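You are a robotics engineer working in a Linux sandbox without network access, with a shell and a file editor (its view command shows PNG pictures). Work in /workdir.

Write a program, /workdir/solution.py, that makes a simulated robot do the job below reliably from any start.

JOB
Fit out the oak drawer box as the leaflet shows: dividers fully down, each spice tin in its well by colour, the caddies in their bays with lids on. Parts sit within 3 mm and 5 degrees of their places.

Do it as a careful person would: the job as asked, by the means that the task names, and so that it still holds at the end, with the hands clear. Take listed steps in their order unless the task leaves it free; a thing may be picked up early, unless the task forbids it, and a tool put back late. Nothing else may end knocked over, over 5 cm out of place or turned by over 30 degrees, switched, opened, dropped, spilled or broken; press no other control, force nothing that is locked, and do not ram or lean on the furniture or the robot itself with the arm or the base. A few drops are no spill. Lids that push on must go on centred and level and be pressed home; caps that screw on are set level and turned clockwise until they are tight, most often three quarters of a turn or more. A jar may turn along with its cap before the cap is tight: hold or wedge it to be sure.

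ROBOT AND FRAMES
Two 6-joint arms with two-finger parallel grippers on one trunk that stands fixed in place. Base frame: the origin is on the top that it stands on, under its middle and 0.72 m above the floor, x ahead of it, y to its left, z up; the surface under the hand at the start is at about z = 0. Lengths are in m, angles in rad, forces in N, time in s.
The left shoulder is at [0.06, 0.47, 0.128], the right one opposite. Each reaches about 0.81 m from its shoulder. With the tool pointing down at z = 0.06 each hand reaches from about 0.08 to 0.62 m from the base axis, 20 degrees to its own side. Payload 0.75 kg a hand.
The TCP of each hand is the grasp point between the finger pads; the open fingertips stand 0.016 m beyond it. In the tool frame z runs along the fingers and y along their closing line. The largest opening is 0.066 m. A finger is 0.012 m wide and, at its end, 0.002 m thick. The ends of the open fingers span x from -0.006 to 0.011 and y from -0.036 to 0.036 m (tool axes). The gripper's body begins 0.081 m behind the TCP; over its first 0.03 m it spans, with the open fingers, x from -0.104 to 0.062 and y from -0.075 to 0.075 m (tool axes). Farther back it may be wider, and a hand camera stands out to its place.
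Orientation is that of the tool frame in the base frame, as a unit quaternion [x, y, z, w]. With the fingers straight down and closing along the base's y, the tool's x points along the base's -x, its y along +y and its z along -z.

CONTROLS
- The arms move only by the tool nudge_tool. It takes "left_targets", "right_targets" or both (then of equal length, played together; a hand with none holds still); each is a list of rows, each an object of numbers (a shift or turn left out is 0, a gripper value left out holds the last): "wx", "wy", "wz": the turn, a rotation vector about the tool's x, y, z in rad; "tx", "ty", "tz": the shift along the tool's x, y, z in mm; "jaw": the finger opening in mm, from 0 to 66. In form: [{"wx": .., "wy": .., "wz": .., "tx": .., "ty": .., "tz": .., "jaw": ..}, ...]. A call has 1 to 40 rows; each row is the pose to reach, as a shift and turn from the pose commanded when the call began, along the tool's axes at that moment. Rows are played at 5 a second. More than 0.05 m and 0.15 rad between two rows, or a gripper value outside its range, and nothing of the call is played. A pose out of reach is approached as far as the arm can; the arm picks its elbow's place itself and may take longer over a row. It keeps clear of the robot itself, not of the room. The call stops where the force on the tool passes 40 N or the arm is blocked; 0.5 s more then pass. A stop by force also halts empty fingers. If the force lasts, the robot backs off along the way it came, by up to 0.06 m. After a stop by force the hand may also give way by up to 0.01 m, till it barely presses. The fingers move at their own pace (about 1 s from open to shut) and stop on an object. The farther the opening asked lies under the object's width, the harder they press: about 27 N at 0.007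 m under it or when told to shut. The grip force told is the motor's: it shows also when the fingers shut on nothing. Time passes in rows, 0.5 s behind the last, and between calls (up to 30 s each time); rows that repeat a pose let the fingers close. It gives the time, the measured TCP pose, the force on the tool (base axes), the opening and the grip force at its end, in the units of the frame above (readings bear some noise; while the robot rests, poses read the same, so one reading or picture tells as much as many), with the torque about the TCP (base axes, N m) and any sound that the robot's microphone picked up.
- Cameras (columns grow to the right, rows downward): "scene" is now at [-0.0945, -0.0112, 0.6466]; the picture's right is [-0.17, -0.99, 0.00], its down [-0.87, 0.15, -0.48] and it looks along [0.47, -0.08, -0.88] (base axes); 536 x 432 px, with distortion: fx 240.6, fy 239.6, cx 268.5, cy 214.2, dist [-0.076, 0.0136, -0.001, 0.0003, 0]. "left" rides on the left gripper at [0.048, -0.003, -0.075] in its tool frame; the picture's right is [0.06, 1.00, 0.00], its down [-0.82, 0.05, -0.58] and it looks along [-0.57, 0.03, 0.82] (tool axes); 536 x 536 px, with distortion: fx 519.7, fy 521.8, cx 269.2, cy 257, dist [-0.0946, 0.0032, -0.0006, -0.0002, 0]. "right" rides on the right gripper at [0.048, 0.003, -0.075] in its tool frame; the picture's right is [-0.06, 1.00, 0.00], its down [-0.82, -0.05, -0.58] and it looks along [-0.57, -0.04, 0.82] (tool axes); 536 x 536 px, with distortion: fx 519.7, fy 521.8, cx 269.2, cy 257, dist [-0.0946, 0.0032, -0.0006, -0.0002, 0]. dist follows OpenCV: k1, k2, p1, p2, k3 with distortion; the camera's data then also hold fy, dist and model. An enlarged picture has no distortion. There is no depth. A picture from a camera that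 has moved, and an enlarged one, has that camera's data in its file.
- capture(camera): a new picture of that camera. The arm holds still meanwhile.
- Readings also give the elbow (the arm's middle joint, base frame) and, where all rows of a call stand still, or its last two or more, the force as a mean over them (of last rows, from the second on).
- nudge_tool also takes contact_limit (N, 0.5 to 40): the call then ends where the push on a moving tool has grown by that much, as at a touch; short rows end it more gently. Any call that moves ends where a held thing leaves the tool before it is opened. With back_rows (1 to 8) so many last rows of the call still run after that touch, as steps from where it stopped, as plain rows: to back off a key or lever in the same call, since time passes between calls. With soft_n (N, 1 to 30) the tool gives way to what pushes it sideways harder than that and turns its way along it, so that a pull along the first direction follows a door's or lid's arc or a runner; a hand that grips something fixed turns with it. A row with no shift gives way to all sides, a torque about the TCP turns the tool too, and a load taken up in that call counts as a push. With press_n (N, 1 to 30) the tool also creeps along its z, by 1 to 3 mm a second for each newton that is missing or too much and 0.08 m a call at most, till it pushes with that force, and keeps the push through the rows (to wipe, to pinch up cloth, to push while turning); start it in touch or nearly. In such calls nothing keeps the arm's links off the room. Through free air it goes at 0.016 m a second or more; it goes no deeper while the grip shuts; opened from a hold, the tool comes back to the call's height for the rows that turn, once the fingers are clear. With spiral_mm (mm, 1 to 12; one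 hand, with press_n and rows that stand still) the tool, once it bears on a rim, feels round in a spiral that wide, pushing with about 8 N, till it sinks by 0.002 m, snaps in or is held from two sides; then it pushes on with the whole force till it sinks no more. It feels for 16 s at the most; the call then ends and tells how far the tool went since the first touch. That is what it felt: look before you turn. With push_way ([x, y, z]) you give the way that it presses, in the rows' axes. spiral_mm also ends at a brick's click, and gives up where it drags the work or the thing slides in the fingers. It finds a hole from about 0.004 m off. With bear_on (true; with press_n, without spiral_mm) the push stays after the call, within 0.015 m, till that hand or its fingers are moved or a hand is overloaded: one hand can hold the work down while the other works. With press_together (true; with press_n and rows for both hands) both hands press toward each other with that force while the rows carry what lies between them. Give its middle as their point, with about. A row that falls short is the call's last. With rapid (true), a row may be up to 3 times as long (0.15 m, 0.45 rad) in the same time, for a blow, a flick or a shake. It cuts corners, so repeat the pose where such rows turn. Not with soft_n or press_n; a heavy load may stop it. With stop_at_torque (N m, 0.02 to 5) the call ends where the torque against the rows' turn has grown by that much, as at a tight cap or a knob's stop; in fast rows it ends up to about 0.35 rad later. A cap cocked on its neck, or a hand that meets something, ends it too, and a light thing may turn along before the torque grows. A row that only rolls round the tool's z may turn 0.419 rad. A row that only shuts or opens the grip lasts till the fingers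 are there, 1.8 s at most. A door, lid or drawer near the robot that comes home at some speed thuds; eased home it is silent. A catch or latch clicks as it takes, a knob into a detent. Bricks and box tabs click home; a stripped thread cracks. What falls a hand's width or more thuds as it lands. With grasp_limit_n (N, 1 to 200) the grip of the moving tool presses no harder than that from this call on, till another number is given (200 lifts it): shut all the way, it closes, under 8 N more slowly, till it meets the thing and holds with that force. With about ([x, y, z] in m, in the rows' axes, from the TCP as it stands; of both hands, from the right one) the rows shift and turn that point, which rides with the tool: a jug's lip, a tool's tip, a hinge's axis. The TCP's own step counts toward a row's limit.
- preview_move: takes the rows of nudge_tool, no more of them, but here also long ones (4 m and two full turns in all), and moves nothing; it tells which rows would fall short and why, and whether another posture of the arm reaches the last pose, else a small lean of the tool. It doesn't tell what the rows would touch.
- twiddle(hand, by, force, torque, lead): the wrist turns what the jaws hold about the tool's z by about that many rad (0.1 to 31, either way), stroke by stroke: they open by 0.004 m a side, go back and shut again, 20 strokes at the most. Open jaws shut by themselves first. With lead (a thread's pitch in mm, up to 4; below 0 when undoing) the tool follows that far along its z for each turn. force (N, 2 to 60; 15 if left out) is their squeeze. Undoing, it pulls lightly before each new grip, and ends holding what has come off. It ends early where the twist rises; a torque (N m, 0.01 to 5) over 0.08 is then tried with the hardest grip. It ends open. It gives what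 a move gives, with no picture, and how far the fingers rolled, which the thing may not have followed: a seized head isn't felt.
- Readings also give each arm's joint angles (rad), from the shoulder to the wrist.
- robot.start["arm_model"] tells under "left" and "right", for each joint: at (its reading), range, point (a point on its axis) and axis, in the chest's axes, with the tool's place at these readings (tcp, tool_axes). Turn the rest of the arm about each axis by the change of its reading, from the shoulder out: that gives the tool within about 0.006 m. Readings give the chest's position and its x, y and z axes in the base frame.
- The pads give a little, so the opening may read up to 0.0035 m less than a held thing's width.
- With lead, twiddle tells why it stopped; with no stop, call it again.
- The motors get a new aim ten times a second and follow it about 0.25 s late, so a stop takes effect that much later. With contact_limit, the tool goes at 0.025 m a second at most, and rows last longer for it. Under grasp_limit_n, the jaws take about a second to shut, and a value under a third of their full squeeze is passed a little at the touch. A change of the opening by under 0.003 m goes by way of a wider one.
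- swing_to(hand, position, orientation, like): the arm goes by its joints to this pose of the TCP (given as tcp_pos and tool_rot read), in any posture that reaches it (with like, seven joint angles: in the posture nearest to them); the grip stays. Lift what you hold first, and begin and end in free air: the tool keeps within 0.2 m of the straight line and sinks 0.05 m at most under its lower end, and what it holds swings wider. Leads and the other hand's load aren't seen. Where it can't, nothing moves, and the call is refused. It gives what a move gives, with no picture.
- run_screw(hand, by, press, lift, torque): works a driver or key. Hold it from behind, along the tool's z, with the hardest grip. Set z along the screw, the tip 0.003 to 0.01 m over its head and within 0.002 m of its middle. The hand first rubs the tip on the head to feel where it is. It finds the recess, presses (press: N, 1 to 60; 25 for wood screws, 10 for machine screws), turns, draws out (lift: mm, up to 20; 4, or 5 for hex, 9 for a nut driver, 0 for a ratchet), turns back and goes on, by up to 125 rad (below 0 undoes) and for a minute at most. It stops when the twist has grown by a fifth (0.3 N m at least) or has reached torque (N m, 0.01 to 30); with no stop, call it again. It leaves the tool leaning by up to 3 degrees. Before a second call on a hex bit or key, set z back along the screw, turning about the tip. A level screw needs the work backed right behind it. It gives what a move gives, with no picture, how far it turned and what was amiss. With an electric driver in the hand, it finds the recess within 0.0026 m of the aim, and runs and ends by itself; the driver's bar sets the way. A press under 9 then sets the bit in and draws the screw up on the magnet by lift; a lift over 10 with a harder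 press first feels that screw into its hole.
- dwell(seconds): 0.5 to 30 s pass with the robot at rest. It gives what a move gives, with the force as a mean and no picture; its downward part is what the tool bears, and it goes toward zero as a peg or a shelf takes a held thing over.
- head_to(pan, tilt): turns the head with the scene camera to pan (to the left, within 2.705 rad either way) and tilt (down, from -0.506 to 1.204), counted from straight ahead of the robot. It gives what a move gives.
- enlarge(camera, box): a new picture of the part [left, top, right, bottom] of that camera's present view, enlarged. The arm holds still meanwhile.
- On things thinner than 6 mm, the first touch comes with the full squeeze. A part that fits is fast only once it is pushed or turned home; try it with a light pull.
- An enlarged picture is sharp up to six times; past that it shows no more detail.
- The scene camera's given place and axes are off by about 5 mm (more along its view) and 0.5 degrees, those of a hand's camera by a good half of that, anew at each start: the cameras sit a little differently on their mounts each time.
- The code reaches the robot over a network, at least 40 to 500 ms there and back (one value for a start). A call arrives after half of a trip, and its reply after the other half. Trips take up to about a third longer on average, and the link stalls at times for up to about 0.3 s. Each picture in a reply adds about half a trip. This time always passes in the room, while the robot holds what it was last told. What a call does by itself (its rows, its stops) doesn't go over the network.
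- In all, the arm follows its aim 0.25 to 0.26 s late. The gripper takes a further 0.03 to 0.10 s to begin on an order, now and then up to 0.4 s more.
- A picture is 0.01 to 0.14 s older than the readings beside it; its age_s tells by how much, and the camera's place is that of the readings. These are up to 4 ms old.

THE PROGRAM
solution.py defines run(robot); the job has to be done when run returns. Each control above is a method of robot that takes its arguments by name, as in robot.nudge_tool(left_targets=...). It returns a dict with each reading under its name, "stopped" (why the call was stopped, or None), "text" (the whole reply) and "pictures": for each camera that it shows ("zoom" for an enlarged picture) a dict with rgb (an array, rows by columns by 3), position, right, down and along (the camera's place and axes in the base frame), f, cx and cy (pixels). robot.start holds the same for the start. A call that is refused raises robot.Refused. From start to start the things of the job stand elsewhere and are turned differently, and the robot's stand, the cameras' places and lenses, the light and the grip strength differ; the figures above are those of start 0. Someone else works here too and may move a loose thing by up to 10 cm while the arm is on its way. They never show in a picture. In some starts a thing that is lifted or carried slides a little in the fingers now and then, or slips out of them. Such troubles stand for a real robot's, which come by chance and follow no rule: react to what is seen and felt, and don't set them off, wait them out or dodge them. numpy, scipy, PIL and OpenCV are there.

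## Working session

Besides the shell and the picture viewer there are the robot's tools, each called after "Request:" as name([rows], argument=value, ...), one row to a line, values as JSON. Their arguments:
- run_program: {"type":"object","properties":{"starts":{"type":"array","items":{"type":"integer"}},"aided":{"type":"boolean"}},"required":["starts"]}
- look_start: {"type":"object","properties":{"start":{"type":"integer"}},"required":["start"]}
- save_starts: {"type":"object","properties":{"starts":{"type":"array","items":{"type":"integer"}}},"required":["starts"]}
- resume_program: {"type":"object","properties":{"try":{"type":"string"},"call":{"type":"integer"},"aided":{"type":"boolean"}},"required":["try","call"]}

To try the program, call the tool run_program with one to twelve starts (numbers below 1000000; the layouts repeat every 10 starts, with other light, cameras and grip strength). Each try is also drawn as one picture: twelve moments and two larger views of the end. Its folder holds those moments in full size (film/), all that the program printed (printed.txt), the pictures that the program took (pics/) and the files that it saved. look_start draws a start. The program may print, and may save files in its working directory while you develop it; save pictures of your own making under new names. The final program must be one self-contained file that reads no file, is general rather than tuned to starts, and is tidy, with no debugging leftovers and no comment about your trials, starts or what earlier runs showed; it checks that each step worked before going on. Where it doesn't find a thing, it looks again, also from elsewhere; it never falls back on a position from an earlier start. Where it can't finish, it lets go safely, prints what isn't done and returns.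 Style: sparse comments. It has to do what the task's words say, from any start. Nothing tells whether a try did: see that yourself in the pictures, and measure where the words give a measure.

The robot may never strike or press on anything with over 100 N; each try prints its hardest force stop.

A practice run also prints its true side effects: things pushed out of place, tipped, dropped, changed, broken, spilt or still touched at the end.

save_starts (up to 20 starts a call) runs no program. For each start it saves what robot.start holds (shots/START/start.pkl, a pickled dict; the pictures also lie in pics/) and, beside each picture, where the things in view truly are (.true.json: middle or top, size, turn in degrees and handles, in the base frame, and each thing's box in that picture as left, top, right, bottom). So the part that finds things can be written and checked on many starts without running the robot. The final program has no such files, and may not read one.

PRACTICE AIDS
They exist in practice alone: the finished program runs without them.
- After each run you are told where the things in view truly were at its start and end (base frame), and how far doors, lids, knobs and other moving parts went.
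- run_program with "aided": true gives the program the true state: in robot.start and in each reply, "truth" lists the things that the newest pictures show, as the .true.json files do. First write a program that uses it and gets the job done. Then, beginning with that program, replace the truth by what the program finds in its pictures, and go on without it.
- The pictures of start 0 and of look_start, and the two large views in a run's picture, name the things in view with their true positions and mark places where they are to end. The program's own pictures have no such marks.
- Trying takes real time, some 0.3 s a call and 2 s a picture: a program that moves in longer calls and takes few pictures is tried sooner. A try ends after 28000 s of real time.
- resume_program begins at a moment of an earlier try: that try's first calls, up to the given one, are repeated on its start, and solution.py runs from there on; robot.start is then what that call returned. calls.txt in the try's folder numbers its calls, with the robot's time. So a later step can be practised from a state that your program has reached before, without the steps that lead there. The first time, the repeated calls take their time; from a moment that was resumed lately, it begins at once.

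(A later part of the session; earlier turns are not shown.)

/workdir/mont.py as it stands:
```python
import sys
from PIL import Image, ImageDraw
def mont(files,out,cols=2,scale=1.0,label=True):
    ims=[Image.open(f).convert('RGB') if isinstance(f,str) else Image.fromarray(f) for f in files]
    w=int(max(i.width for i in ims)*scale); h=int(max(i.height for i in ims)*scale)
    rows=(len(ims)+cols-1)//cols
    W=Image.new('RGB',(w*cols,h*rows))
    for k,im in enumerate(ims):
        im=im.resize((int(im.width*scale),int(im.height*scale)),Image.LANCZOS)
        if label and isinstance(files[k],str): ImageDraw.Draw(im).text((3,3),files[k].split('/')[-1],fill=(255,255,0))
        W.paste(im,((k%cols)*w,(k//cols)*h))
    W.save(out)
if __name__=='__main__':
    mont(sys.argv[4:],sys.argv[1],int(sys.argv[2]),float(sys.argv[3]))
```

Request:
run_program(starts=[2,0], aided=true)

```text
start 2: the program ran to its end; ended at 563 s after 267 calls; force stops 0; side effects: none; picture: runs/008_start2/film.png
truly, at the start (base frame, m): oak drawer box middle [0.306, -0.014, 0.039], turned -87.0 degrees; dark grooved divider middle [0.355, 0.195, 0.026], turned -90.0 degrees; twin slot divider middle [0.355, 0.235, 0.026], turned 0.0 degrees; cross divider middle [0.355, 0.315, 0.026], turned -90.0 degrees; cross divider middle [0.355, 0.275, 0.026], turned -90.0 degrees; dark spice rack middle [0.323, -0.23, 0.011], turned -86.0 degrees; red paprika tin middle [0.457, -0.334, 0.03], turned -89.0 degrees; yellow turmeric tin middle [0.201, -0.401, 0.03], turned -61.0 degrees; green oregano tin middle [0.323, -0.321, 0.03], turned 0.0 degrees; white salt tin middle [0.313, -0.425, 0.03], turned -40.0 degrees; black pepper tin middle [0.141, -0.246, 0.03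], turned 84.0 degrees; oak caddy middle [0.361, 0.409, 0.027], turned -59.0 degrees; caddy lid middle [0.424, -0.44, 0.013], turned -94.0 degrees; oak caddy middle [0.573, 0.256, 0.027], turned 166.0 degrees; caddy lid middle [0.35, -0.563, 0.013], turned -54.0 degrees; oak caddy middle [0.468, 0.433, 0.027], turned -167.0 degrees
truly, at the end (base frame, m): oak drawer box middle [0.306, -0.014, 0.039], turned -87.0 degrees; dark grooved divider middle [0.284, -0.081, 0.03], turned -87.0 degrees; twin slot divider middle [0.301, 0.02, 0.03], turned -87.0 degrees; cross divider middle [0.28, -0.016, 0.03], turned -87.0 degrees; cross divider middle [0.276, 0.051, 0.03], turned -87.0 degrees; dark spice rack middle [0.287, -0.114, 0.021], turned -87.0 degrees; red paprika tin middle [0.457, -0.334, 0.03], turned -89.0 degrees; yellow turmeric tin middle [0.214, -0.414, 0.03], turned -58.0 degrees; green oregano tin middle [0.288, -0.114, 0.04], turned 18.0 degrees; white salt tin middle [0.334, -0.111, 0.04], turned 84.0 degrees; black pepper tin middle [0.379, -0.109, 0.04], turned 58.0 degrees; oak caddy middle [0.361, 0.409, 0.027], turned -59.0 degrees; caddy lid middle [0.424, -0.44, 0.013], turned -94.0 degrees; oak caddy middle [0.573, 0.256, 0.027], turned 166.0 degrees; caddy lid middle [0.35, -0.563, 0.013], turned -54.0 degrees; oak caddy middle [0.468, 0.433, 0.027], turned -167.0 degrees
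^^^^^^^^^^^^^^^^^^^^^^^^^^^^^^^^^
  File "solution.py", line 853, in play
    raise Trouble(f"the {self.name} arm was stopped: {reply['stopped']}")
<run_path>.Trouble: the right arm was stopped: stopped in row 11 (right hand): the held thing left the tool; the commanded pose is now the measured one

real 488 robot 563 pics 115 calls 267

start 0: the program ran to its end; ended at 488 s after 209 calls; force stops 1, the hardest at 53 N; side effects: od rack is still touched; picture: runs/008_start0/film.png
truly, at the start (base frame, m): oak drawer box middle [0.354, -0.122, 0.039], turned -89.0 degrees; dark grooved divider middle [0.355, 0.095, 0.026], turned -90.0 degrees; twin slot divider middle [0.355, 0.135, 0.026], turned 0.0 degrees; cross divider middle [0.355, 0.215, 0.026], turned -90.0 degrees; cross divider middle [0.355, 0.175, 0.026], turned -90.0 degrees; dark spice rack middle [0.357, -0.325, 0.011], turned -93.0 degrees; red paprika tin middle [0.45, -0.404, 0.03], turned 2.0 degrees; yellow turmeric tin middle [0.333, -0.6, 0.03], turned -66.0 degrees; green oregano tin middle [0.296, -0.406, 0.03], turned -74.0 degrees; white salt tin middle [0.341, -0.494, 0.03], turned -102.0 degrees; black pepper tin middle [0.17, -0.37, 0.03], turned 48.0 degrees; oak caddy middle [0.242, 0.369, 0.027], turned -13.0 degrees; caddy lid middle [0.444, -0.494, 0.013], turned -30.0 degrees; oak caddy middle [0.566, 0.234, 0.027], turned 29.0 degrees; caddy lid middle [0.464, -0.672, 0.013], turned -179.0 degrees; oak caddy middle [0.537, 0.418, 0.027], turned 115.0 degrees
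truly, at the end (base frame, m): oak drawer box middle [0.354, -0.122, 0.039], turned -89.0 degrees; dark grooved divider middle [0.33, -0.189, 0.03], turned -89.0 degrees; twin slot divider middle [0.352, -0.09, 0.05], turned -89.0 degrees; cross divider middle [0.33, -0.121, 0.081], turned -89.0 degrees; cross divider middle [0.328, -0.056, 0.05], turned -89.0 degrees; dark spice rack middle [0.331, -0.221, 0.048], turned -89.0 degrees; red paprika tin middle [0.45, -0.404, 0.03], turned 2.0 degrees; yellow turmeric tin middle [0.333, -0.6, 0.03], turned -66.0 degrees; green oregano tin middle [0.296, -0.406, 0.03], turned -74.0 degrees; white salt tin middle [0.341, -0.494, 0.03], turned -102.0 degrees; black pepper tin middle [0.17, -0.37, 0.03], turned 48.0 degrees; oak caddy middle [0.242, 0.369, 0.027], turned -13.0 degrees; caddy lid middle [0.444, -0.494, 0.013], turned -30.0 degrees; oak caddy middle [0.566, 0.234, 0.027], turned 29.0 degrees; caddy lid middle [0.464, -0.672, 0.013], turned -179.0 degrees; oak caddy middle [0.537, 0.418, 0.027], turned 115.0 degrees
ine 853, in play
    raise Trouble(f"the {self.name} arm was stopped: {reply['stopped']}")
<run_path>.Trouble: the right arm was stopped: stopped in row 10 (right hand): the force on the tool passed its limit at 53 N (the readings are from after the stop); the commanded pose is now the measured one

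real 421 robot 488 pics 80 calls 209
```

```bash
cd /workdir && sed -n 1,75p runs/008_start2/log.txt | cut -c1-230 | sed 's/  */ /g'
```

```text
 9 fit 1 black(-0.1 -1.1 -0.2)(0.0 0.0 0.0)[77:88 q55] 0.0s
 10 fit 2 white(-0.1 0.3 0.1)(0.0 0.0 -0.0)[71:93 q73] 0.0s
 11 fit 3 green(0.2 0.9 -0.2)(0.0 0.0 0.0)[70:91 q62] 0.0s
 12 fit 4 yello(0.6 0.4 0.0)(0.0 0.0 -0.0)[75:81 q65] 0.0s
 13 fit 5 red t(0.9 0.3 -0.0)(0.0 0.0 0.0)[65:83 q58] 0.0s
 14 fit 6 rack(1.2 -0.4 -0.5)(0.0 0.0 0.0)[310:93 q68] 0.0s
 15 fit 7 lid 1(0.4 -0.6 -0.2)(0.0 0.0 0.2)[119:97 q64] 0.0s
 16 fit 8 lid 1(0.3 0.6 -0.3)(0.0 0.0 -2.6)[127:90 q56] 0.0s
 17 fit 9 lid 1(-0.6 1.0 -0.3)(0.0 0.0 -3.1)[110:96 q64] 0.0s
 18 fit 10 caddy(-0.1 0.1 -0.0)(0.0 0.0 0.2)[186:85 q64] 0.0s
 19 fit 11 caddy(-0.2 -0.3 -0.3)(0.0 0.0 -0.0)[176:89 q63] 0.0s
 20 fit 12 caddy(0.3 0.0 -0.3)(0.0 0.0 -0.6)[192:86 q60] 0.0s
 20 SURVEY box(283 -19 2) sta(357 252 0) dar(357 192 6) twi(357 232 6) cro(357 272 6) cro(357 312 6) rac(327 -233 -1) bla(144 -248 -0) whi(316 -428 0) gre(326 -323 -0) yel(204 -404 0) red(460 -337 -0) cad(576 254 -0) cad(470 431 
 21 l move 27 err (1.0 -1.4 0.3)(0.0 -0.2 -0.2) q (-2 4 -6 3 -0 1) F (1 -2 -1) w66.0
 23 l move 10 err (0.4 -1.1 0.3)(-0.0 -0.2 0.1) q (-2 3 -4 3 -0 -4) F (1 0 -1) w49.9
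 25 l move 10 err (0.2 0.2 0.5)(0.1 0.1 0.1) q (1 1 -3 -3 5 1) F (1 0 -1) w66.0
 26 fit 13 left(0.9 -6.8 1.7)(-1.1 -1.7 0.3) 0.2s
 26 fit 14 left(0.2 -1.3 -0.2)(-0.1 -0.2 0.0) 0.1s
 26 fit 15 left(1.2 -0.6 -0.0)(-0.0 -0.1 -0.1) 0.1s
 28 r move 24 err (1.3 1.5 0.7)(0.1 -0.0 0.2) q (-0 5 -8 1 2 -3) F (1 1 -1) w66.0
 30 r move 10 err (0.1 1.2 -1.2)(-0.1 -0.1 0.2) q (3 5 -1 -3 -3 -1) F (0 3 1) w49.9
 32 r move 10 err (0.2 -0.1 1.1)(0.0 -0.1 -0.1) q (1 -1 -2 -2 3 2) F (0 -1 -1) w66.0
 33 fit 16 right(3.6 -9.2 1.6)(-0.5 3.3 -0.9) 0.2s
 33 fit 17 right(-0.3 -0.6 0.8)(0.5 -0.3 -0.1) 0.1s
 33 fit 18 right(-0.3 0.1 1.1)(0.4 0.0 0.1) 0.1s
 34 PLAN dark divider L(0,-64,15|-0) (360 0 105)-160 R(0,64,15|10) cost 5.3 3.3s real 70 robot 64 pics 23
 36 l move 39 err (0.2 0.9 0.1)(-0.0 0.3 -0.1) q (4 0 -0 -4 3 7) F (-1 1 -2) w66.0
 37 fit 19 left(-0.9 0.4 -1.0)(-0.1 0.2 -0.0) dark (0.2 0.3 0.0)(0.0 0.0 0.0)[90:99 q78] 0.1s
 38 l move 4 err (0.6 -2.6 -0.3)(-0.0 -0.2 0.0) q (-5 6 -7 2 -1 -6) F (0 0 0) w29.9
 39 l move 1 err (0.7 0.9 -0.6)(0.2 -0.0 0.0) q (1 2 -0 3 1 -1) F (-0 1 -1) w29.9
 40 l move 4 err (-0.2 0.6 -1.0)(0.0 0.1 -0.2) q (1 1 2 -2 -1 5) F (-1 0 -1) w29.9
 41 l grip 0.0 -> 7.0 33N
 43 l move 69 err (-0.6 -2.0 1.2)(-0.3 0.1 -0.0) q (-2 2 -8 -4 2 -1) F (2 -2 1) w7.0
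 45 r move 6 err (-0.6 0.3 2.9)(0.2 -0.1 0.2) q (1 -3 -5 1 4 -1) F (-2 -2 -2) w66.0
 48 fit 20 left(-0.2 -0.0 0.7)(0.1 -0.3 0.1) right(0.1 -0.0 -1.0)(-0.2 -0.0 0.0) dark (-0.3 -1.2 0.9)(1.3 -0.2 -0.2)[130:98 122:98 123:93 q74] 0.4s
 49 r move 1 err (0.2 0.8 1.3)(0.3 -0.1 -0.0) q (-0 -1 -2 2 -2 0) F (1 2 0) w29.9
 50 r move 5 err (0.3 0.5 0.4)(0.0 0.1 -0.1) q (-0 2 -5 1 3 2) F (1 0 -1) w29.9
 51 r grip 0.0 -> 7.0 33N
 52 l grip 30.0 -> 29.9 0N
 55 r move 19 err (0.8 -0.8 -0.1)(-0.1 -0.1 0.1) q (-1 -1 1 -3 -1 -3) F (-3 -4 1) w7.0
 57 fit 21 right(0.0 0.9 0.1)(0.0 -0.1 -0.0) dark (-0.5 -0.5 -1.1)(1.1 0.2 0.3)[133:98 96:94 q79] box(0.0 -0.0)(0.0)[78:100 490:91 q66] 0.1s
 57 MEAS off(0.5 2.2 67.5)(0.2 -1.1 -0.1) est-true(-0.3 1.2 -0.6)
 58 r move 2 err (0.9 -1.2 -1.4)(-0.2 0.2 -0.3) q (-3 3 1 1 1 1) F (1 1 0) w7.0
 59 r move 1 err (1.2 0.8 1.5)(0.3 -0.1 0.0) q (-1 1 -6 1 1 -2) F (4 4 0) w7.0
 60 r move 1 err (-0.4 -0.3 0.4)(0.0 -0.1 0.1) q (1 -2 3 -1 -1 -1) F (-1 -1 0) w7.0
 62 fit 22 right(-0.2 -0.4 -0.0)(-0.0 -0.0 0.0) dark (0.0 -0.1 -0.1)(0.1 0.0 0.1)[133:98 97:94 q79] box(-0.0 -0.1)(0.0)[66:100 465:92 q68] 0.1s
 62 MEAS off(0.2 -0.2 58.9)(0.1 -0.0 0.1) est-true(-0.1 0.8 -0.1)
 63 r move 6 err (0.4 -0.5 -0.8)(-0.2 0.1 0.1) q (-1 2 -1 -1 2 -1) F (-4 -4 -0) w7.0
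 65 fit 23 right(0.0 0.3 0.1)(0.0 -0.0 0.0) dark (0.0 -0.0 0.1)(0.0 -0.1 0.0)[133:99 97:96 q79] box(0.0 0.1)(-0.0)[61:89 448:90 q66] 0.1s
 65 MEAS off(0.1 0.9 45.8)(0.1 -0.0 0.0) est-true(-0.2 0.9 -0.2)
 66 r move 10 err (0.3 -0.7 3.6)(0.1 -0.0 0.0) q (-2 -7 -0 1 6 -2) F (-2 -2 2) w7.0
 68 fit 24 right(0.4 0.2 -0.2)(0.0 0.0 -0.0) dark (0.6 0.2 -0.6)(-0.0 0.1 0.1)[135:95 86:95 q72] box(0.0 -0.1)(0.0)[46:91 372:98 q66] 0.1s
 68 MEAS off(-0.2 0.5 0.6)(-0.0 0.2 -0.1) est-true(-0.3 1.6 0.6)
 69 r grip 13.0 -> 13.0 0N
 71 fit 25 dark (0.0 -0.0 -0.6)(0.1 -0.8 0.0)[100:89 q64] box(-0.1 -0.0)(-0.0)[517:94 q66] 0.1s
 71 CHECK dark divider True off(-0.2 0.5 0.0)(0.0 -0.6 -0.1) est-true(0.4 1.5 0.0)
 71 PLAN twin divider L(0,0,15|-0) cost 0.9 0.6s real 156 robot 161 pics 36
 72 l move 23 err (-0.8 -0.1 -0.1)(0.1 -0.0 0.1) q (-2 -1 2 1 -0 -5) F (-2 2 -1) w65.8
 73 fit 26 left(-0.1 -0.2 -0.5)(-0.0 -0.1 -0.0) twin (0.0 0.1 0.0)(0.0 0.0 0.0)[122:98 q70] 0.0s
 74 l move 4 err (-1.1 1.2 1.4)(-0.0 0.0 -0.1) q (1 -7 5 -0 2 4) F (-1 1 -2) w29.9
 75 l move 4 err (1.2 -0.2 -0.2)(0.0 -0.1 -0.1) q (1 3 -3 1 -0 2) F (2 -2 0) w29.9
 76 l move 1 err (0.9 0.1 -0.7)(-0.1 -0.2 -0.1) q (1 1 2 1 -6 2) F (2 -2 0) w29.9
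 77 l grip 0.0 -> 7.0 33N
 78 l move 28 err (-0.1 -1.0 0.9)(-0.1 0.1 -0.0) q (-0 2 -6 -2 3 0) F (-3 4 -2) w7.0
 80 fit 27 left(-0.1 -0.3 -0.2)(0.1 0.1 0.0) twin (-0.6 0.3 0.0)(-0.4 -0.0 -0.2)[151:89 132:90 q65] box(0.1 0.1)(0.0)[54:94 218:93 q64] 0.2s
 80 MEAS off(0.1 1.3 67.1)(0.0 0.4 0.2) est-true(-1.1 -0.3 1.1)
 81 l move 2 err (0.7 -0.1 0.8)(0.0 -0.1 0.1) q (0 1 -4 2 2 -2) F (-3 4 -1) w7.0
 82 l move 1 err (-1.0 0.5 -0.8)(0.1 0.0 -0.2) q (-2 -1 5 1 -2 2) F (0 -1 -1) w7.0
 83 l move 1 err (0.4 0.1 1.0)(-0.1 -0.1 -0.2) q (0 -1 -1 1 0 4) F (-2 4 -2) w7.0
 84 l move 1 err (0.2 -0.3 2.0)(-0.0 0.1 -0.2) q (0 1 -8 -1 7 4) F (-3 4 -2) w7.0
 85 l move 1 err (0.3 0.2 0.2)(0.1 -0.0 -0.2) q (0 1 -2 1 2 4) F (-3 4 -2) w7.0
 87 fit 28 left(0.1 0.1 -0.0)(0.0 -0.0 0.0) twin (0.0 0.0 -0.1)(-0.0 0.0 -0.0)[151:91 132:92 q65] box(0.0 0.1)(0.0)[46:93 207:90 q65] 0.2s
 87 MEAS off(-0.1 -0.3 58.8)(-0.1 0.1 -0.1) est-true(-1.2 0.2 0.8)
 88 l move 6 err (-0.0 -0.6 -1.6)(0.0 0.1 -0.2) q (0 5 -3 -2 -0 3) F (0 -1 0) w7.0
 90 fit 29 left(0.4 0.1 0.0)(-0.1 -0.1 0.0) twin (-0.0 -0.1 0.6)(0.1 0.2 -0.1)[152:99 129:91 q65] box(0.0 -0.0)(0.0)[8:50 203:87 q60] 0.1s
```

```bash
cd /workdir && cat > lg.sh <<'E'
#!/bin/sh
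# lg.sh run from to [pattern]
awk -v a=$2 -v b=$3 '$1>=a && $1<=b' /workdir/runs/$1*/log.txt | grep -E "${4:-.}" | sed 's/  */ /g; s/-0\.0/0/g; s/\([( ]\)0\.0/\10/g' | cut -c1-${5:-200}
E
chmod +x lg.sh; ./lg.sh 008_start2 91 300 'PLAN|MEAS|CHECK|STOP|SOUND|33N' | sed 's/est-true.*//'; ./lg.sh 008_start2 258 300 'fit|move|grip'
```

```text
 93 MEAS off(0.2 -0.3 -0.1)(-0.3 0.2 0) 
 97 CHECK twin divider True off(-0.1 -0.3 1.5)(-0.2 2.2 -0.1) 
 97 PLAN cross divider 1 L(0,46,15|-0) cost 1.8 1.1s real 209 robot 216 pics 46
 102 l grip 0 -> 7.3 33N
 105 MEAS off(0.5 0.8 66.8)(-0.4 -0.1 0.2) 
 112 MEAS off(0.4 -0.6 59.0)(0 -0.1 0.2) 
 119 MEAS off(-0.5 -0.7 45.9)(-0.1 0.4 0.1) 
 122 MEAS off(-0.2 -1.3 1.8)(-0.3 0.1 0) 
 126 CHECK cross divider 1 False off(-0.5 -1.3 2.4)(-0.4 0.4 0) 
 126 PLAN cross divider 2 L(0,0,15|-0) cost 1.9 0.6s real 257 robot 274 pics 56
 132 l grip 0 -> 7.3 33N
 135 MEAS off(-0.1 0.9 66.4)(-0.5 0.6 0.1) 
 142 MEAS off(-0.2 -0.4 57.7)(0.1 0.1 0.2) 
 145 MEAS off(0.4 0.6 45.7)(0.5 0.1 0.1) 
 148 MEAS off(0 0 1.3)(0.4 0 0.2) 
 152 CHECK cross divider 2 False off(0.1 0.1 2.6)(0.6 0.2 0.1) 
 152 PLAN rack R(0,0,6|-0) cost 1.7 0.1s real 308 robot 329 pics 66
 157 r grip 40.0 -> 49.7 33N
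 160 MEAS off(-0.7 1.0 65.5)(0 0 0.1) 
 164 MEAS off(0.2 0.2 57.7)(0.1 0 -0.2) 
 167 MEAS off(1.4 -1.3 50.3)(-1.6 -0.3 -0.2) 
 172 MEAS off(0.8 -1.0 58.7)(-0.1 -0.1 -0.1) 
 179 MEAS off(2.2 -1.3 51.0)(-1.3 -0.3 -0.6) 
 186 MEAS off(0.3 -0.5 58.0)(0 0 0) 
 189 MEAS off(0.6 0.1 45.7)(0.3 -0.4 0) 
 192 MEAS off(0.6 -0.4 0)(0.1 -0.3 0) 
 195 CHECK rack True off(0.7 -0.7 0.6)(0.1 -0.3 -0.2) 
 195 PLAN black tin R(0,0,46|10) cost 2.0 3.4s real 374 robot 403 pics 84
 200 r grip 28.0 -> 38.5 33N
 203 MEAS off(-0.5 -1.4 79.6)(0.4 -0.1 -0.4) 
 206 MEAS off(0.1 0.8 27.4)(0 0.2 0) 
 210 MEAS off(0.6 1.7 14.3)(0.1 0 -0.1) 
 213 MEAS off(0.2 1.1 -0.2)(0.3 -0.3 -0.1) 
 216 CHECK black tin True off(0 1.4 0)(0.3 -0.7 -0.1) 
 216 PLAN white tin R(0,0,42|10) cost 1.8 3.1s real 409 robot 450 pics 94
 221 r grip 28.0 -> 38.2 33N
 224 MEAS off(0.1 -0.1 72.8)(-0.1 0.4 -0.2) 
 227 MEAS off(1.3 0 25.2)(0 0 0.1) 
 232 MEAS off(1.0 -0.3 14.1)(0.1 -0.5 0.2) 
 235 MEAS off(-0.1 -1.7 -0.1)(-0.2 0 0.4) 
 238 CHECK white tin True off(0 -1.6 1.5)(-0.2 0.6 0.4) 
 238 PLAN green tin R(0,0,46|-0) cost 2.0 3.1s real 446 robot 498 pics 104
 244 r grip 28.0 -> 38.2 33N
 247 MEAS off(-0.8 -1.2 73.1)(-0.2 0 -0.2) 
 250 MEAS off(-0.4 0.3 25.1)(-0.5 0.7 0.2) 
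 255 MEAS off(0.6 0.6 13.6)(0.5 -0.2 -0.1) 
 258 MEAS off(1.5 0.8 -0.6)(0.4 0 0) 
 261 CHECK green tin True off(1.4 1.0 -0.4)(0.1 0.1 0) 
 261 PLAN yellow tin R(0,0,46|20) cost 2.0 2.8s real 481 robot 546 pics 114
 266 r grip 28.0 -> 38.2 33N
 267 STOPPED time_s: 563.0
 258 fit 70 right(0 -0.1 0)(0.1 0.1 0.1) green(0 0.1 0)(-0.1 0.1 0)[108:98 16:100 q79] box(0 -0.1)(0)[77:65 95:96 q67] 0.3s
 259 r grip 45.0 -> 45.2 0N
 261 fit 71 green(-0.2 -0.1 0.1)(0.1 -0.3 0)[46:98 q74] box(0 0.1)(0)[197:90 q68] 0.1s
 262 r move 12 err (-0.2 -0.7 -0.1)(-0.1 0.1 -0.1) q (-2 0 1 -1 1 -0) F (-1 0 -1) w66.0
 263 fit 72 right(0.3 0 -0.5)(0.1 0 0) yello(-0.2 0 0)(0 0 0)[80:100 q80] 0s
 264 r move 2 err (0.9 0.4 1.7)(0 0 0) q (0 0 -7 -0 7 2) F (1 -1 0) w61.9
 265 r move 4 err (0.3 0.2 0.1)(0.1 0.1 0) q (-2 1 -1 2 1 -3) F (0 -1 0) w61.9
 266 r grip 28.0 -> 38.2 33N
```

```bash
cd /workdir && ./lg.sh 008_start0 30 125 'PLAN|MEAS|CHECK|STOP|SOUND'; grep -n "fit" runs/008_start0/log.txt | sed -n '27,36p' | cut -c1-200
```

```text
 35 PLAN dark divider L(0,-64,15|-0) (360 0 105)-160 R(0,64,15|10) cost 5.2 3.4s real 73 robot 72 pics 23
 59 MEAS off(0.8 2.8 64.8)(0 -1.5 -0.2) est-true(0.2 1.5 -0.2)
 65 MEAS off(0 0.8 58.0)(-0.1 -0.2 -0.2) est-true(0.8 1.5 0)
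 70 MEAS off(0.2 -0.3 50.3)(-1.7 0.1 -0.1) est-true(1.2 0.9 -0.7)
 74 MEAS off(-0.6 1.1 58.6)(0.1 -0.1 0) est-true(1.3 1.7 -0.4)
 80 MEAS off(0.9 -0.1 48.1)(-1.1 0.2 0) est-true(0.9 0.9 -0.9)
 83 MEAS off(0.4 0.3 0.3)(-0.1 -0.3 0) est-true(0.2 2.0 0.3)
 86 CHECK dark divider True off(0.3 0.4 0.7)(-0.1 -1.5 -0.1) est-true(0.7 2.1 0.7)
 86 PLAN twin divider L(0,-56,15|-10) cost 2.2 0.4s real 184 robot 196 pics 40
 95 MEAS off(0.1 0.9 74.2)(0.6 1.5 -0.1) est-true(-0.8 0 0.2)
 102 MEAS off(-0.3 -0.7 54.5)(-0.3 0.1 0.2) est-true(-0.7 -0.3 0.5)
 109 MEAS off(0.6 -0.5 48.3)(0 0.2 -0.3) est-true(-0.7 -0.2 0.3)
 112 MEAS off(0.2 2.5 11.1)(2.7 0.6 -0.7) est-true(-1.0 -0.2 -8.9)
 116 CHECK twin divider False off(0.6 3.0 9.8)(3.3 0.4 -0.3) est-true(-0.8 0.1 -10.2)
 116 PLAN cross divider 1 L(0,0,15|-20) cost 3.8 0.5s real 242 robot 265 pics 50
69:  86    fit 27 dark (-0.1 0.1 0.4)(0.1 -1.1 -0.0)[98:96 q70] box(-0.0 -0.0)(-0.0)[502:94 q72] 0.1s
73:  88    fit 28 left(0.5 -0.1 -0.2)(0.0 -0.2 0.1) twin (0.0 -0.1 0.0)(0.0 0.0 -0.0)[189:99 q67] 0.1s
79:  95    fit 29 left(-0.2 -0.3 0.2)(0.1 0.0 -0.0) twin (0.4 0.9 0.7)(-1.0 -0.0 0.0)[151:95 144:96 q73] box(0.0 0.2)(0.0)[37:97 336:92 q64] 0.2s
86: 102    fit 30 left(-0.0 -0.3 0.4)(0.1 0.0 0.0) twin (0.0 0.2 -0.1)(-0.2 -0.0 0.0)[150:97 152:97 q74] box(-0.0 0.0)(-0.0)[31:100 320:94 q63] 0.2s
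93: 109    fit 31 left(-0.1 -0.1 -0.1)(0.1 0.0 0.0) twin (0.0 -0.0 0.0)(-0.2 0.0 0.1)[152:97 143:95 q73] box(0.1 0.0)(-0.0)[27:93 303:91 q60] 0.2s
96: 112    fit 32 left(0.3 0.8 -0.1)(-0.1 0.0 0.0) twin (-0.3 -0.5 -1.4)(0.0 -1.2 0.5)[154:63 123:43 q35] box(0.1 -0.4)(0.1)[48:92 221:94 q62] 0.3s
99: 116    fit 33 twin (0.5 -0.3 -1.3)(-0.3 -0.6 0.4)[150:53 q24] box(-0.1 0.1)(0.0)[566:94 q65] 0.2s
103: 118    fit 34 left(0.3 0.1 -0.4)(0.0 -0.1 -0.0) cross(-0.2 -0.1 0.0)(0.0 0.0 0.0)[93:97 q68] 0.0s
110: 126    fit 35 left(0.5 0.1 0.2)(-0.0 -0.1 -0.1) cross(0.0 -0.2 0.8)(0.2 -0.2 -0.2)[119:93 38:89 q58] box(0.0 0.1)(-0.1)[86:93 354:95 q71] 0.1s
115: 131    fit 36 left(0.1 0.2 0.1)(-0.1 -0.0 -0.0) cross(-0.1 -0.0 -0.1)(0.0 0.1 -0.0)[120:96 39:90 q60] box(0.0 -0.0)(-0.0)[68:99 355:95 q72] 0.2s
```

```bash
cd /workdir && ./lg.sh 008_start0 103 116 'move|grip' ; R=runs/008_start0; python mont.py tmp/a.png 2 0.85 $R/f02{0,3}.jpg $R/f03{1,2}.jpg; cat runs/008_start2/calls.txt | tail -2 | cut -c1-300; ls runs/008_start2/film runs/008_start2/pics | head -30 | tr '\n' ' '
```

```text
 103 l move 1 err (0.5 -0.7 -0.6)(-0.1 0 0.2) q (0 2 -2 -0 -2 -2) F (2 -3 1) w7.1
 104 l move 1 err (-0.7 -1.0 2.4)(0 0 -0.3) q (-2 2 -12 -0 10 2) F (-4 5 -3) w7.1
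 105 l move 1 err (-1.0 -0.5 1.9)(0 0.1 0.1) q (-2 0 -7 -0 8 -4) F (-2 3 -2) w7.1
 106 l move 1 err (0.9 -0.5 1.4)(-0.2 -0.2 -0.1) q (0 0 -5 2 1 2) F (-0 1 -2) w7.1
 107 l move 6 err (0.1 0.2 1.5)(0 -0.1 -0.3) q (0 -1 -4 0 5 5) F (-3 6 -2) w7.1
 110 l move 11 err (0.5 -3.2 11.6)(-1.4 -0.6 -0.2) q (-1 -19 -1 -4 -5 4) F (1 -4 10) w7.1
 113 l grip 13.0 -> 13.3 0N
266 560.1 s nudge_tool
267 563.0 s nudge_tool
runs/008_start2/film: 00_0s.png 01_16s.png 02_48s.png 03_82s.png 04_114s.png 05_145s.png 06_184s.png 07_236s.png 08_297s.png 09_374s.png 10_464s.png 11_563s.png  runs/008_start2/pics: 000_left.json 000_left.png 000_right.json 000_right.png 000_scene.json 000_scene.png 005_scene.json 005_scene.png 006_zoom.json 006_zoom.png 007_zoom.json 007_zoom.png 008_zoom.json 008_zoom.png 009_zoom.json 
```

View /workdir/tmp/a.png

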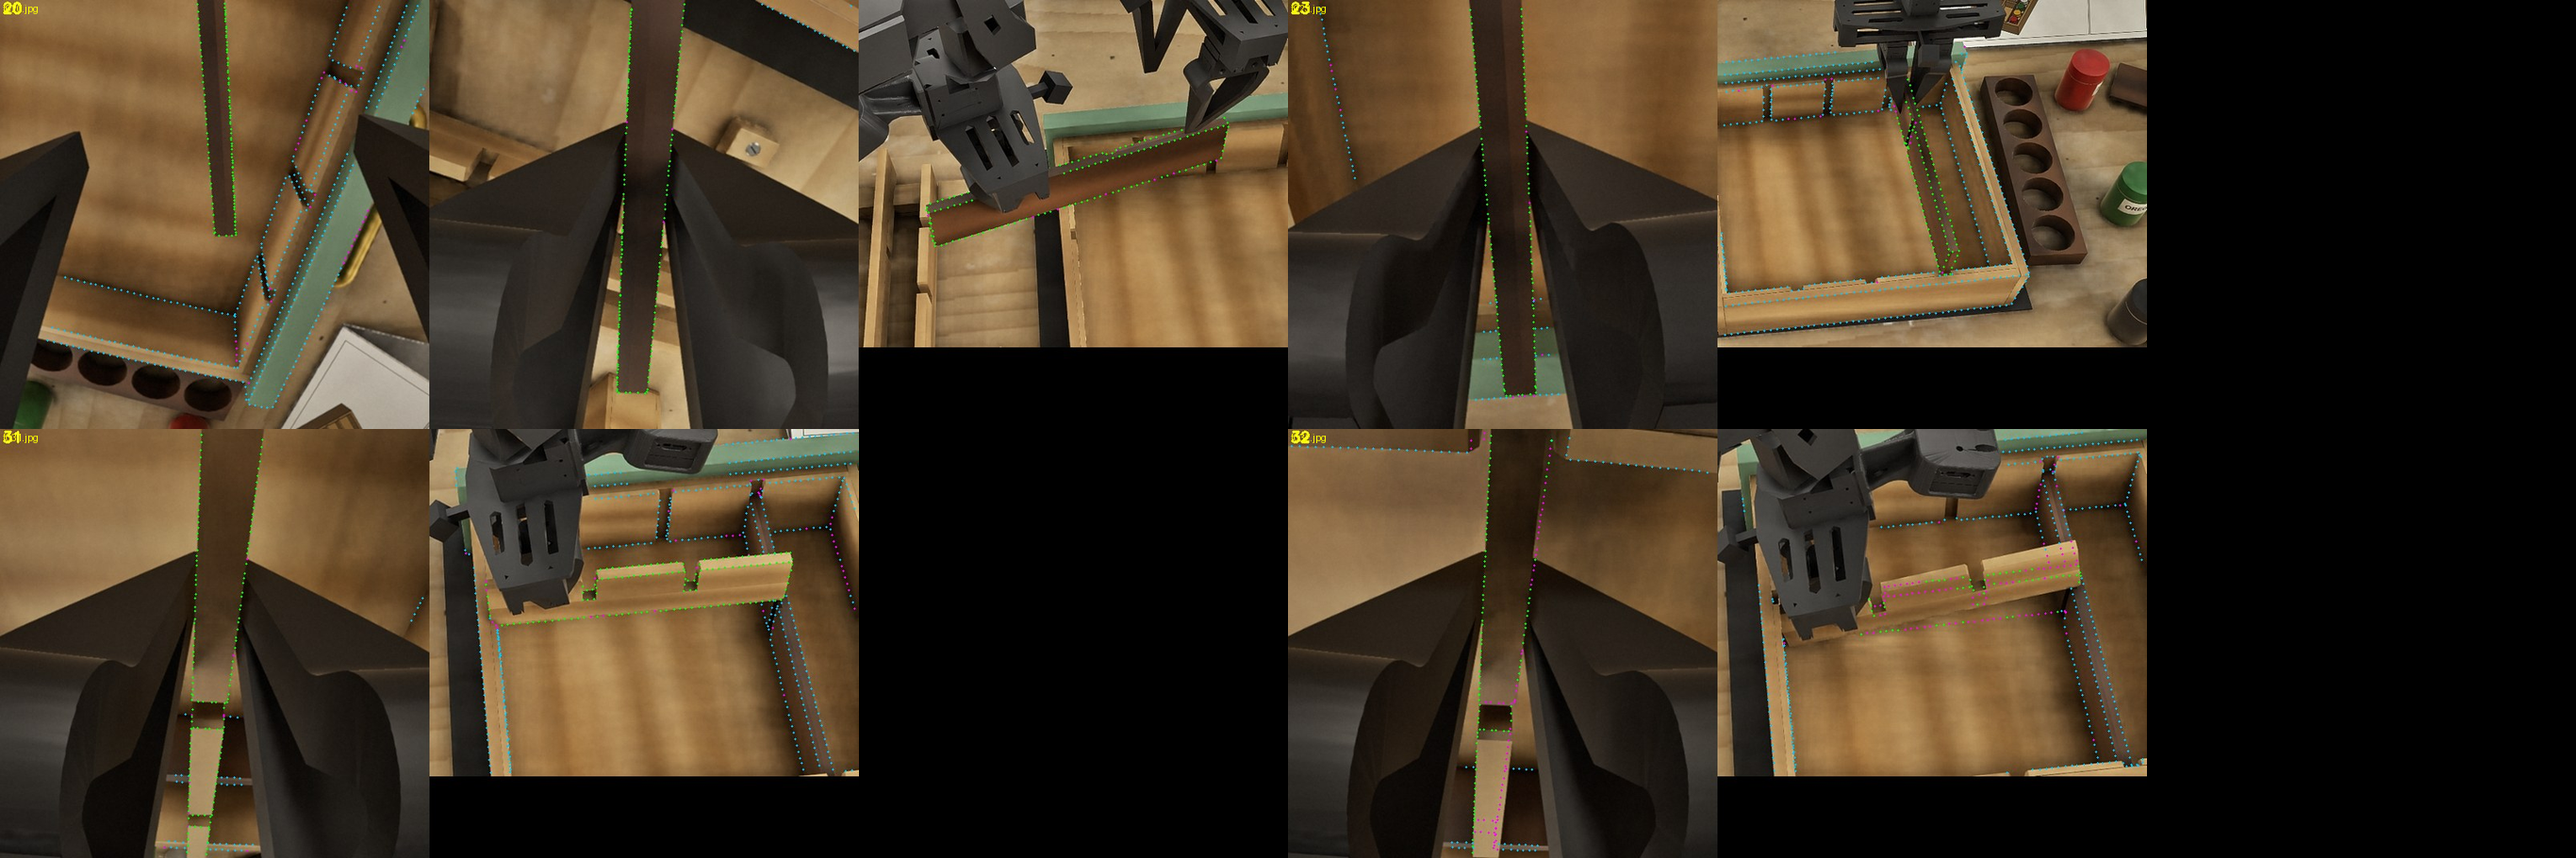

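```bash
cd /workdir && ls runs/008_start2/pics/*.png | sed 's/.*\///' | tr '\n' ' ' | cut -c1-1500; python - <<'E'
from PIL import Image; import numpy as np,sys
from mont import mont
def c(f,b,g=.7): 
    a=np.array(Image.open(f).convert('RGB').crop(b).resize((480,480),Image.BICUBIC)); return (255*(a/255)**g).astype(np.uint8)
R='runs/008_start2/pics/'; Q='runs/008_start0/pics/'
import glob
print(glob.glob(Q+'*')[:3])
mont([c(R+'037_left.png',(0,0,536,536)),c(R+'073_left.png',(0,0,536,536)),c(R+'071_zoom.png',(150,0,450,300)),c(R+'048_zoom.png',(60,60,480,432))],'tmp/a.png',4)
E
```

```text
000_left.png 000_right.png 000_scene.png 005_scene.png 006_zoom.png 007_zoom.png 008_zoom.png 009_zoom.png 010_zoom.png 011_zoom.png 012_zoom.png 014_zoom.png 015_zoom.png 016_zoom.png 017_zoom.png 018_zoom.png 019_zoom.png 021_zoom.png 022_zoom.png 023_zoom.png 026_left.png 028_left.png 031_left.png 036_right.png 038_right.png 041_right.png 047_left.png 060_right.png 061_left.png 062_zoom.png 073_right.png 074_zoom.png 079_right.png 080_zoom.png 083_right.png 084_zoom.png 086_right.png 087_zoom.png 091_zoom.png 093_left.png 101_left.png 102_zoom.png 109_left.png 110_zoom.png 112_left.png 113_zoom.png 115_left.png 116_zoom.png 121_zoom.png 124_left.png 130_left.png 131_zoom.png 137_left.png 138_zoom.png 145_left.png 146_zoom.png 148_left.png 149_zoom.png 154_zoom.png 157_left.png 164_left.png 165_zoom.png 171_left.png 172_zoom.png 174_left.png 175_zoom.png 178_left.png 179_zoom.png 183_zoom.png 186_right.png 191_right.png 192_zoom.png 195_right.png 196_zoom.png 199_right.png 200_zoom.png 204_right.png 205_zoom.png 212_right.png 213_zoom.png 219_right.png 220_zoom.png 222_right.png 223_zoom.png 225_right.png 226_zoom.png 230_zoom.png 232_right.png 238_right.png 239_zoom.png 241_right.png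 242_zoom.png 245_right.png 246_zoom.png 248_right.png 249_zoom.png 253_zoom.png 255_right.png 261_right.png 262_zoom.png 264_right.png 265_zoom.png 269_right.png 270_zoom.png 272_right.png 273_zoom.png 277_zoom.png 279_right.png 286_right.png 287_zoom.png 289_right.png 290_zoom.png 294_right.p
['runs/008_start0/pics/176_zoom.json', 'runs/008_start0/pics/090_zoom.json', 'runs/008_start0/pics/021_zoom.png']Traceback (most recent call last):
  File "<stdin>", line 8, in <module>
  File "<stdin>", line 4, in c
    fp = builtins.open(filename, "rb")
FileNotFoundError: [Errno 2] No such file or directory: 'runs/008_start2/pics/037_left.png'
```

View /workdir/tmp/a.png

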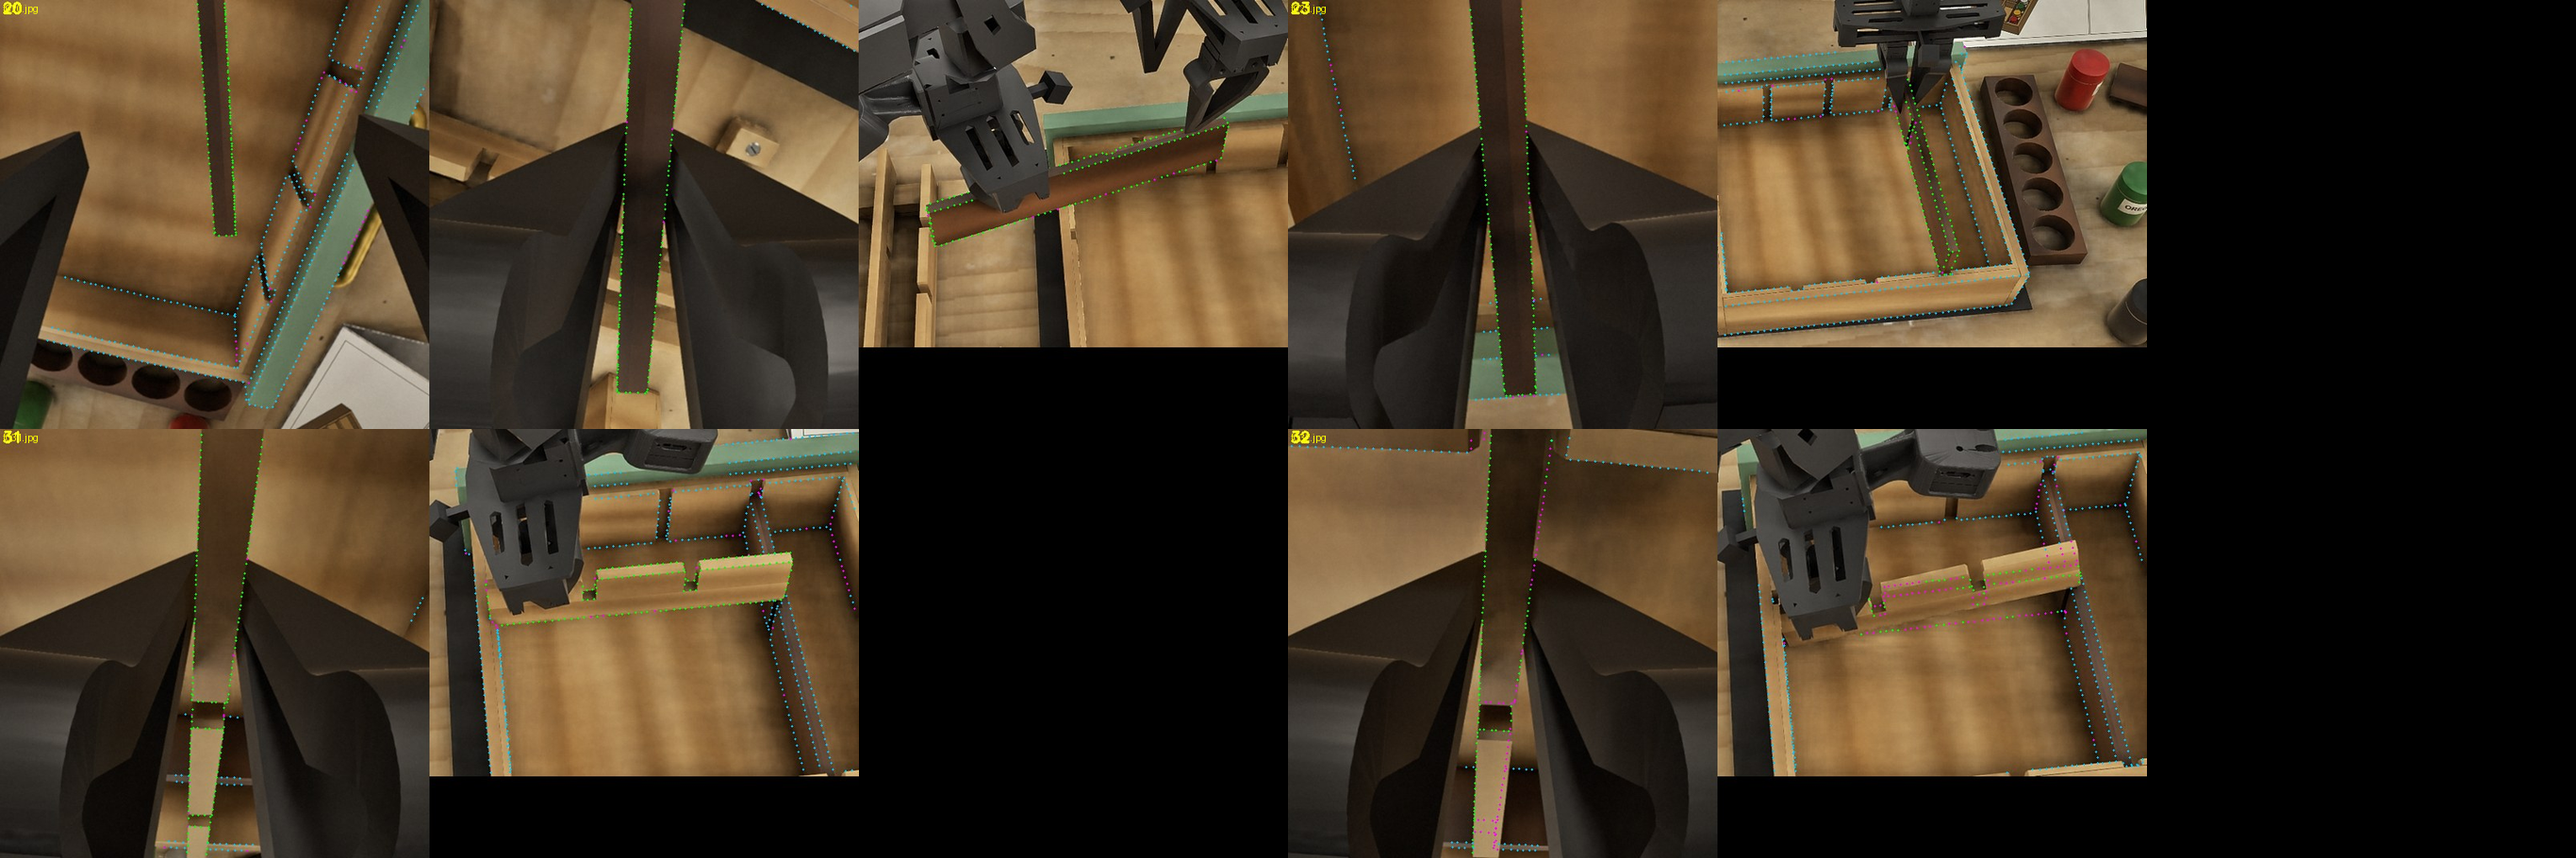

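```bash
cd /workdir && rm tmp/a.png; cat > crop.py <<'E'
from PIL import Image; import numpy as np,sys,glob
from mont import mont
# crop.py cols run:file:x0,y0,x1,y1 ...
def c(f,b,g=.75):
    im=Image.open(f).convert('RGB'); im=im.crop(b) if b else im; k=480/max(im.size)
    a=np.array(im.resize((int(im.width*k),int(im.height*k)),Image.BICUBIC)); return (255*(a/255)**g).astype(np.uint8)
ims=[]
for a in sys.argv[2:]:
    p=a.split(':'); f=(glob.glob(f'runs/{p[0]}/pics/{p[1]}*.png')+glob.glob(f'runs/{p[0]}/{p[1]}*g'))[0]
    ims.append(c(f,tuple(map(int,p[2].split(','))) if len(p)>2 else None))
mont(ims,'tmp/a.png',int(sys.argv[1]))
E
python crop.py 3 008_start2:047 008_start2:093 008_start2:091:170,20,450,300 008_start2:121 008_start2:183:100,30,400,330 008_start2:186
```

```text
(no output)
```

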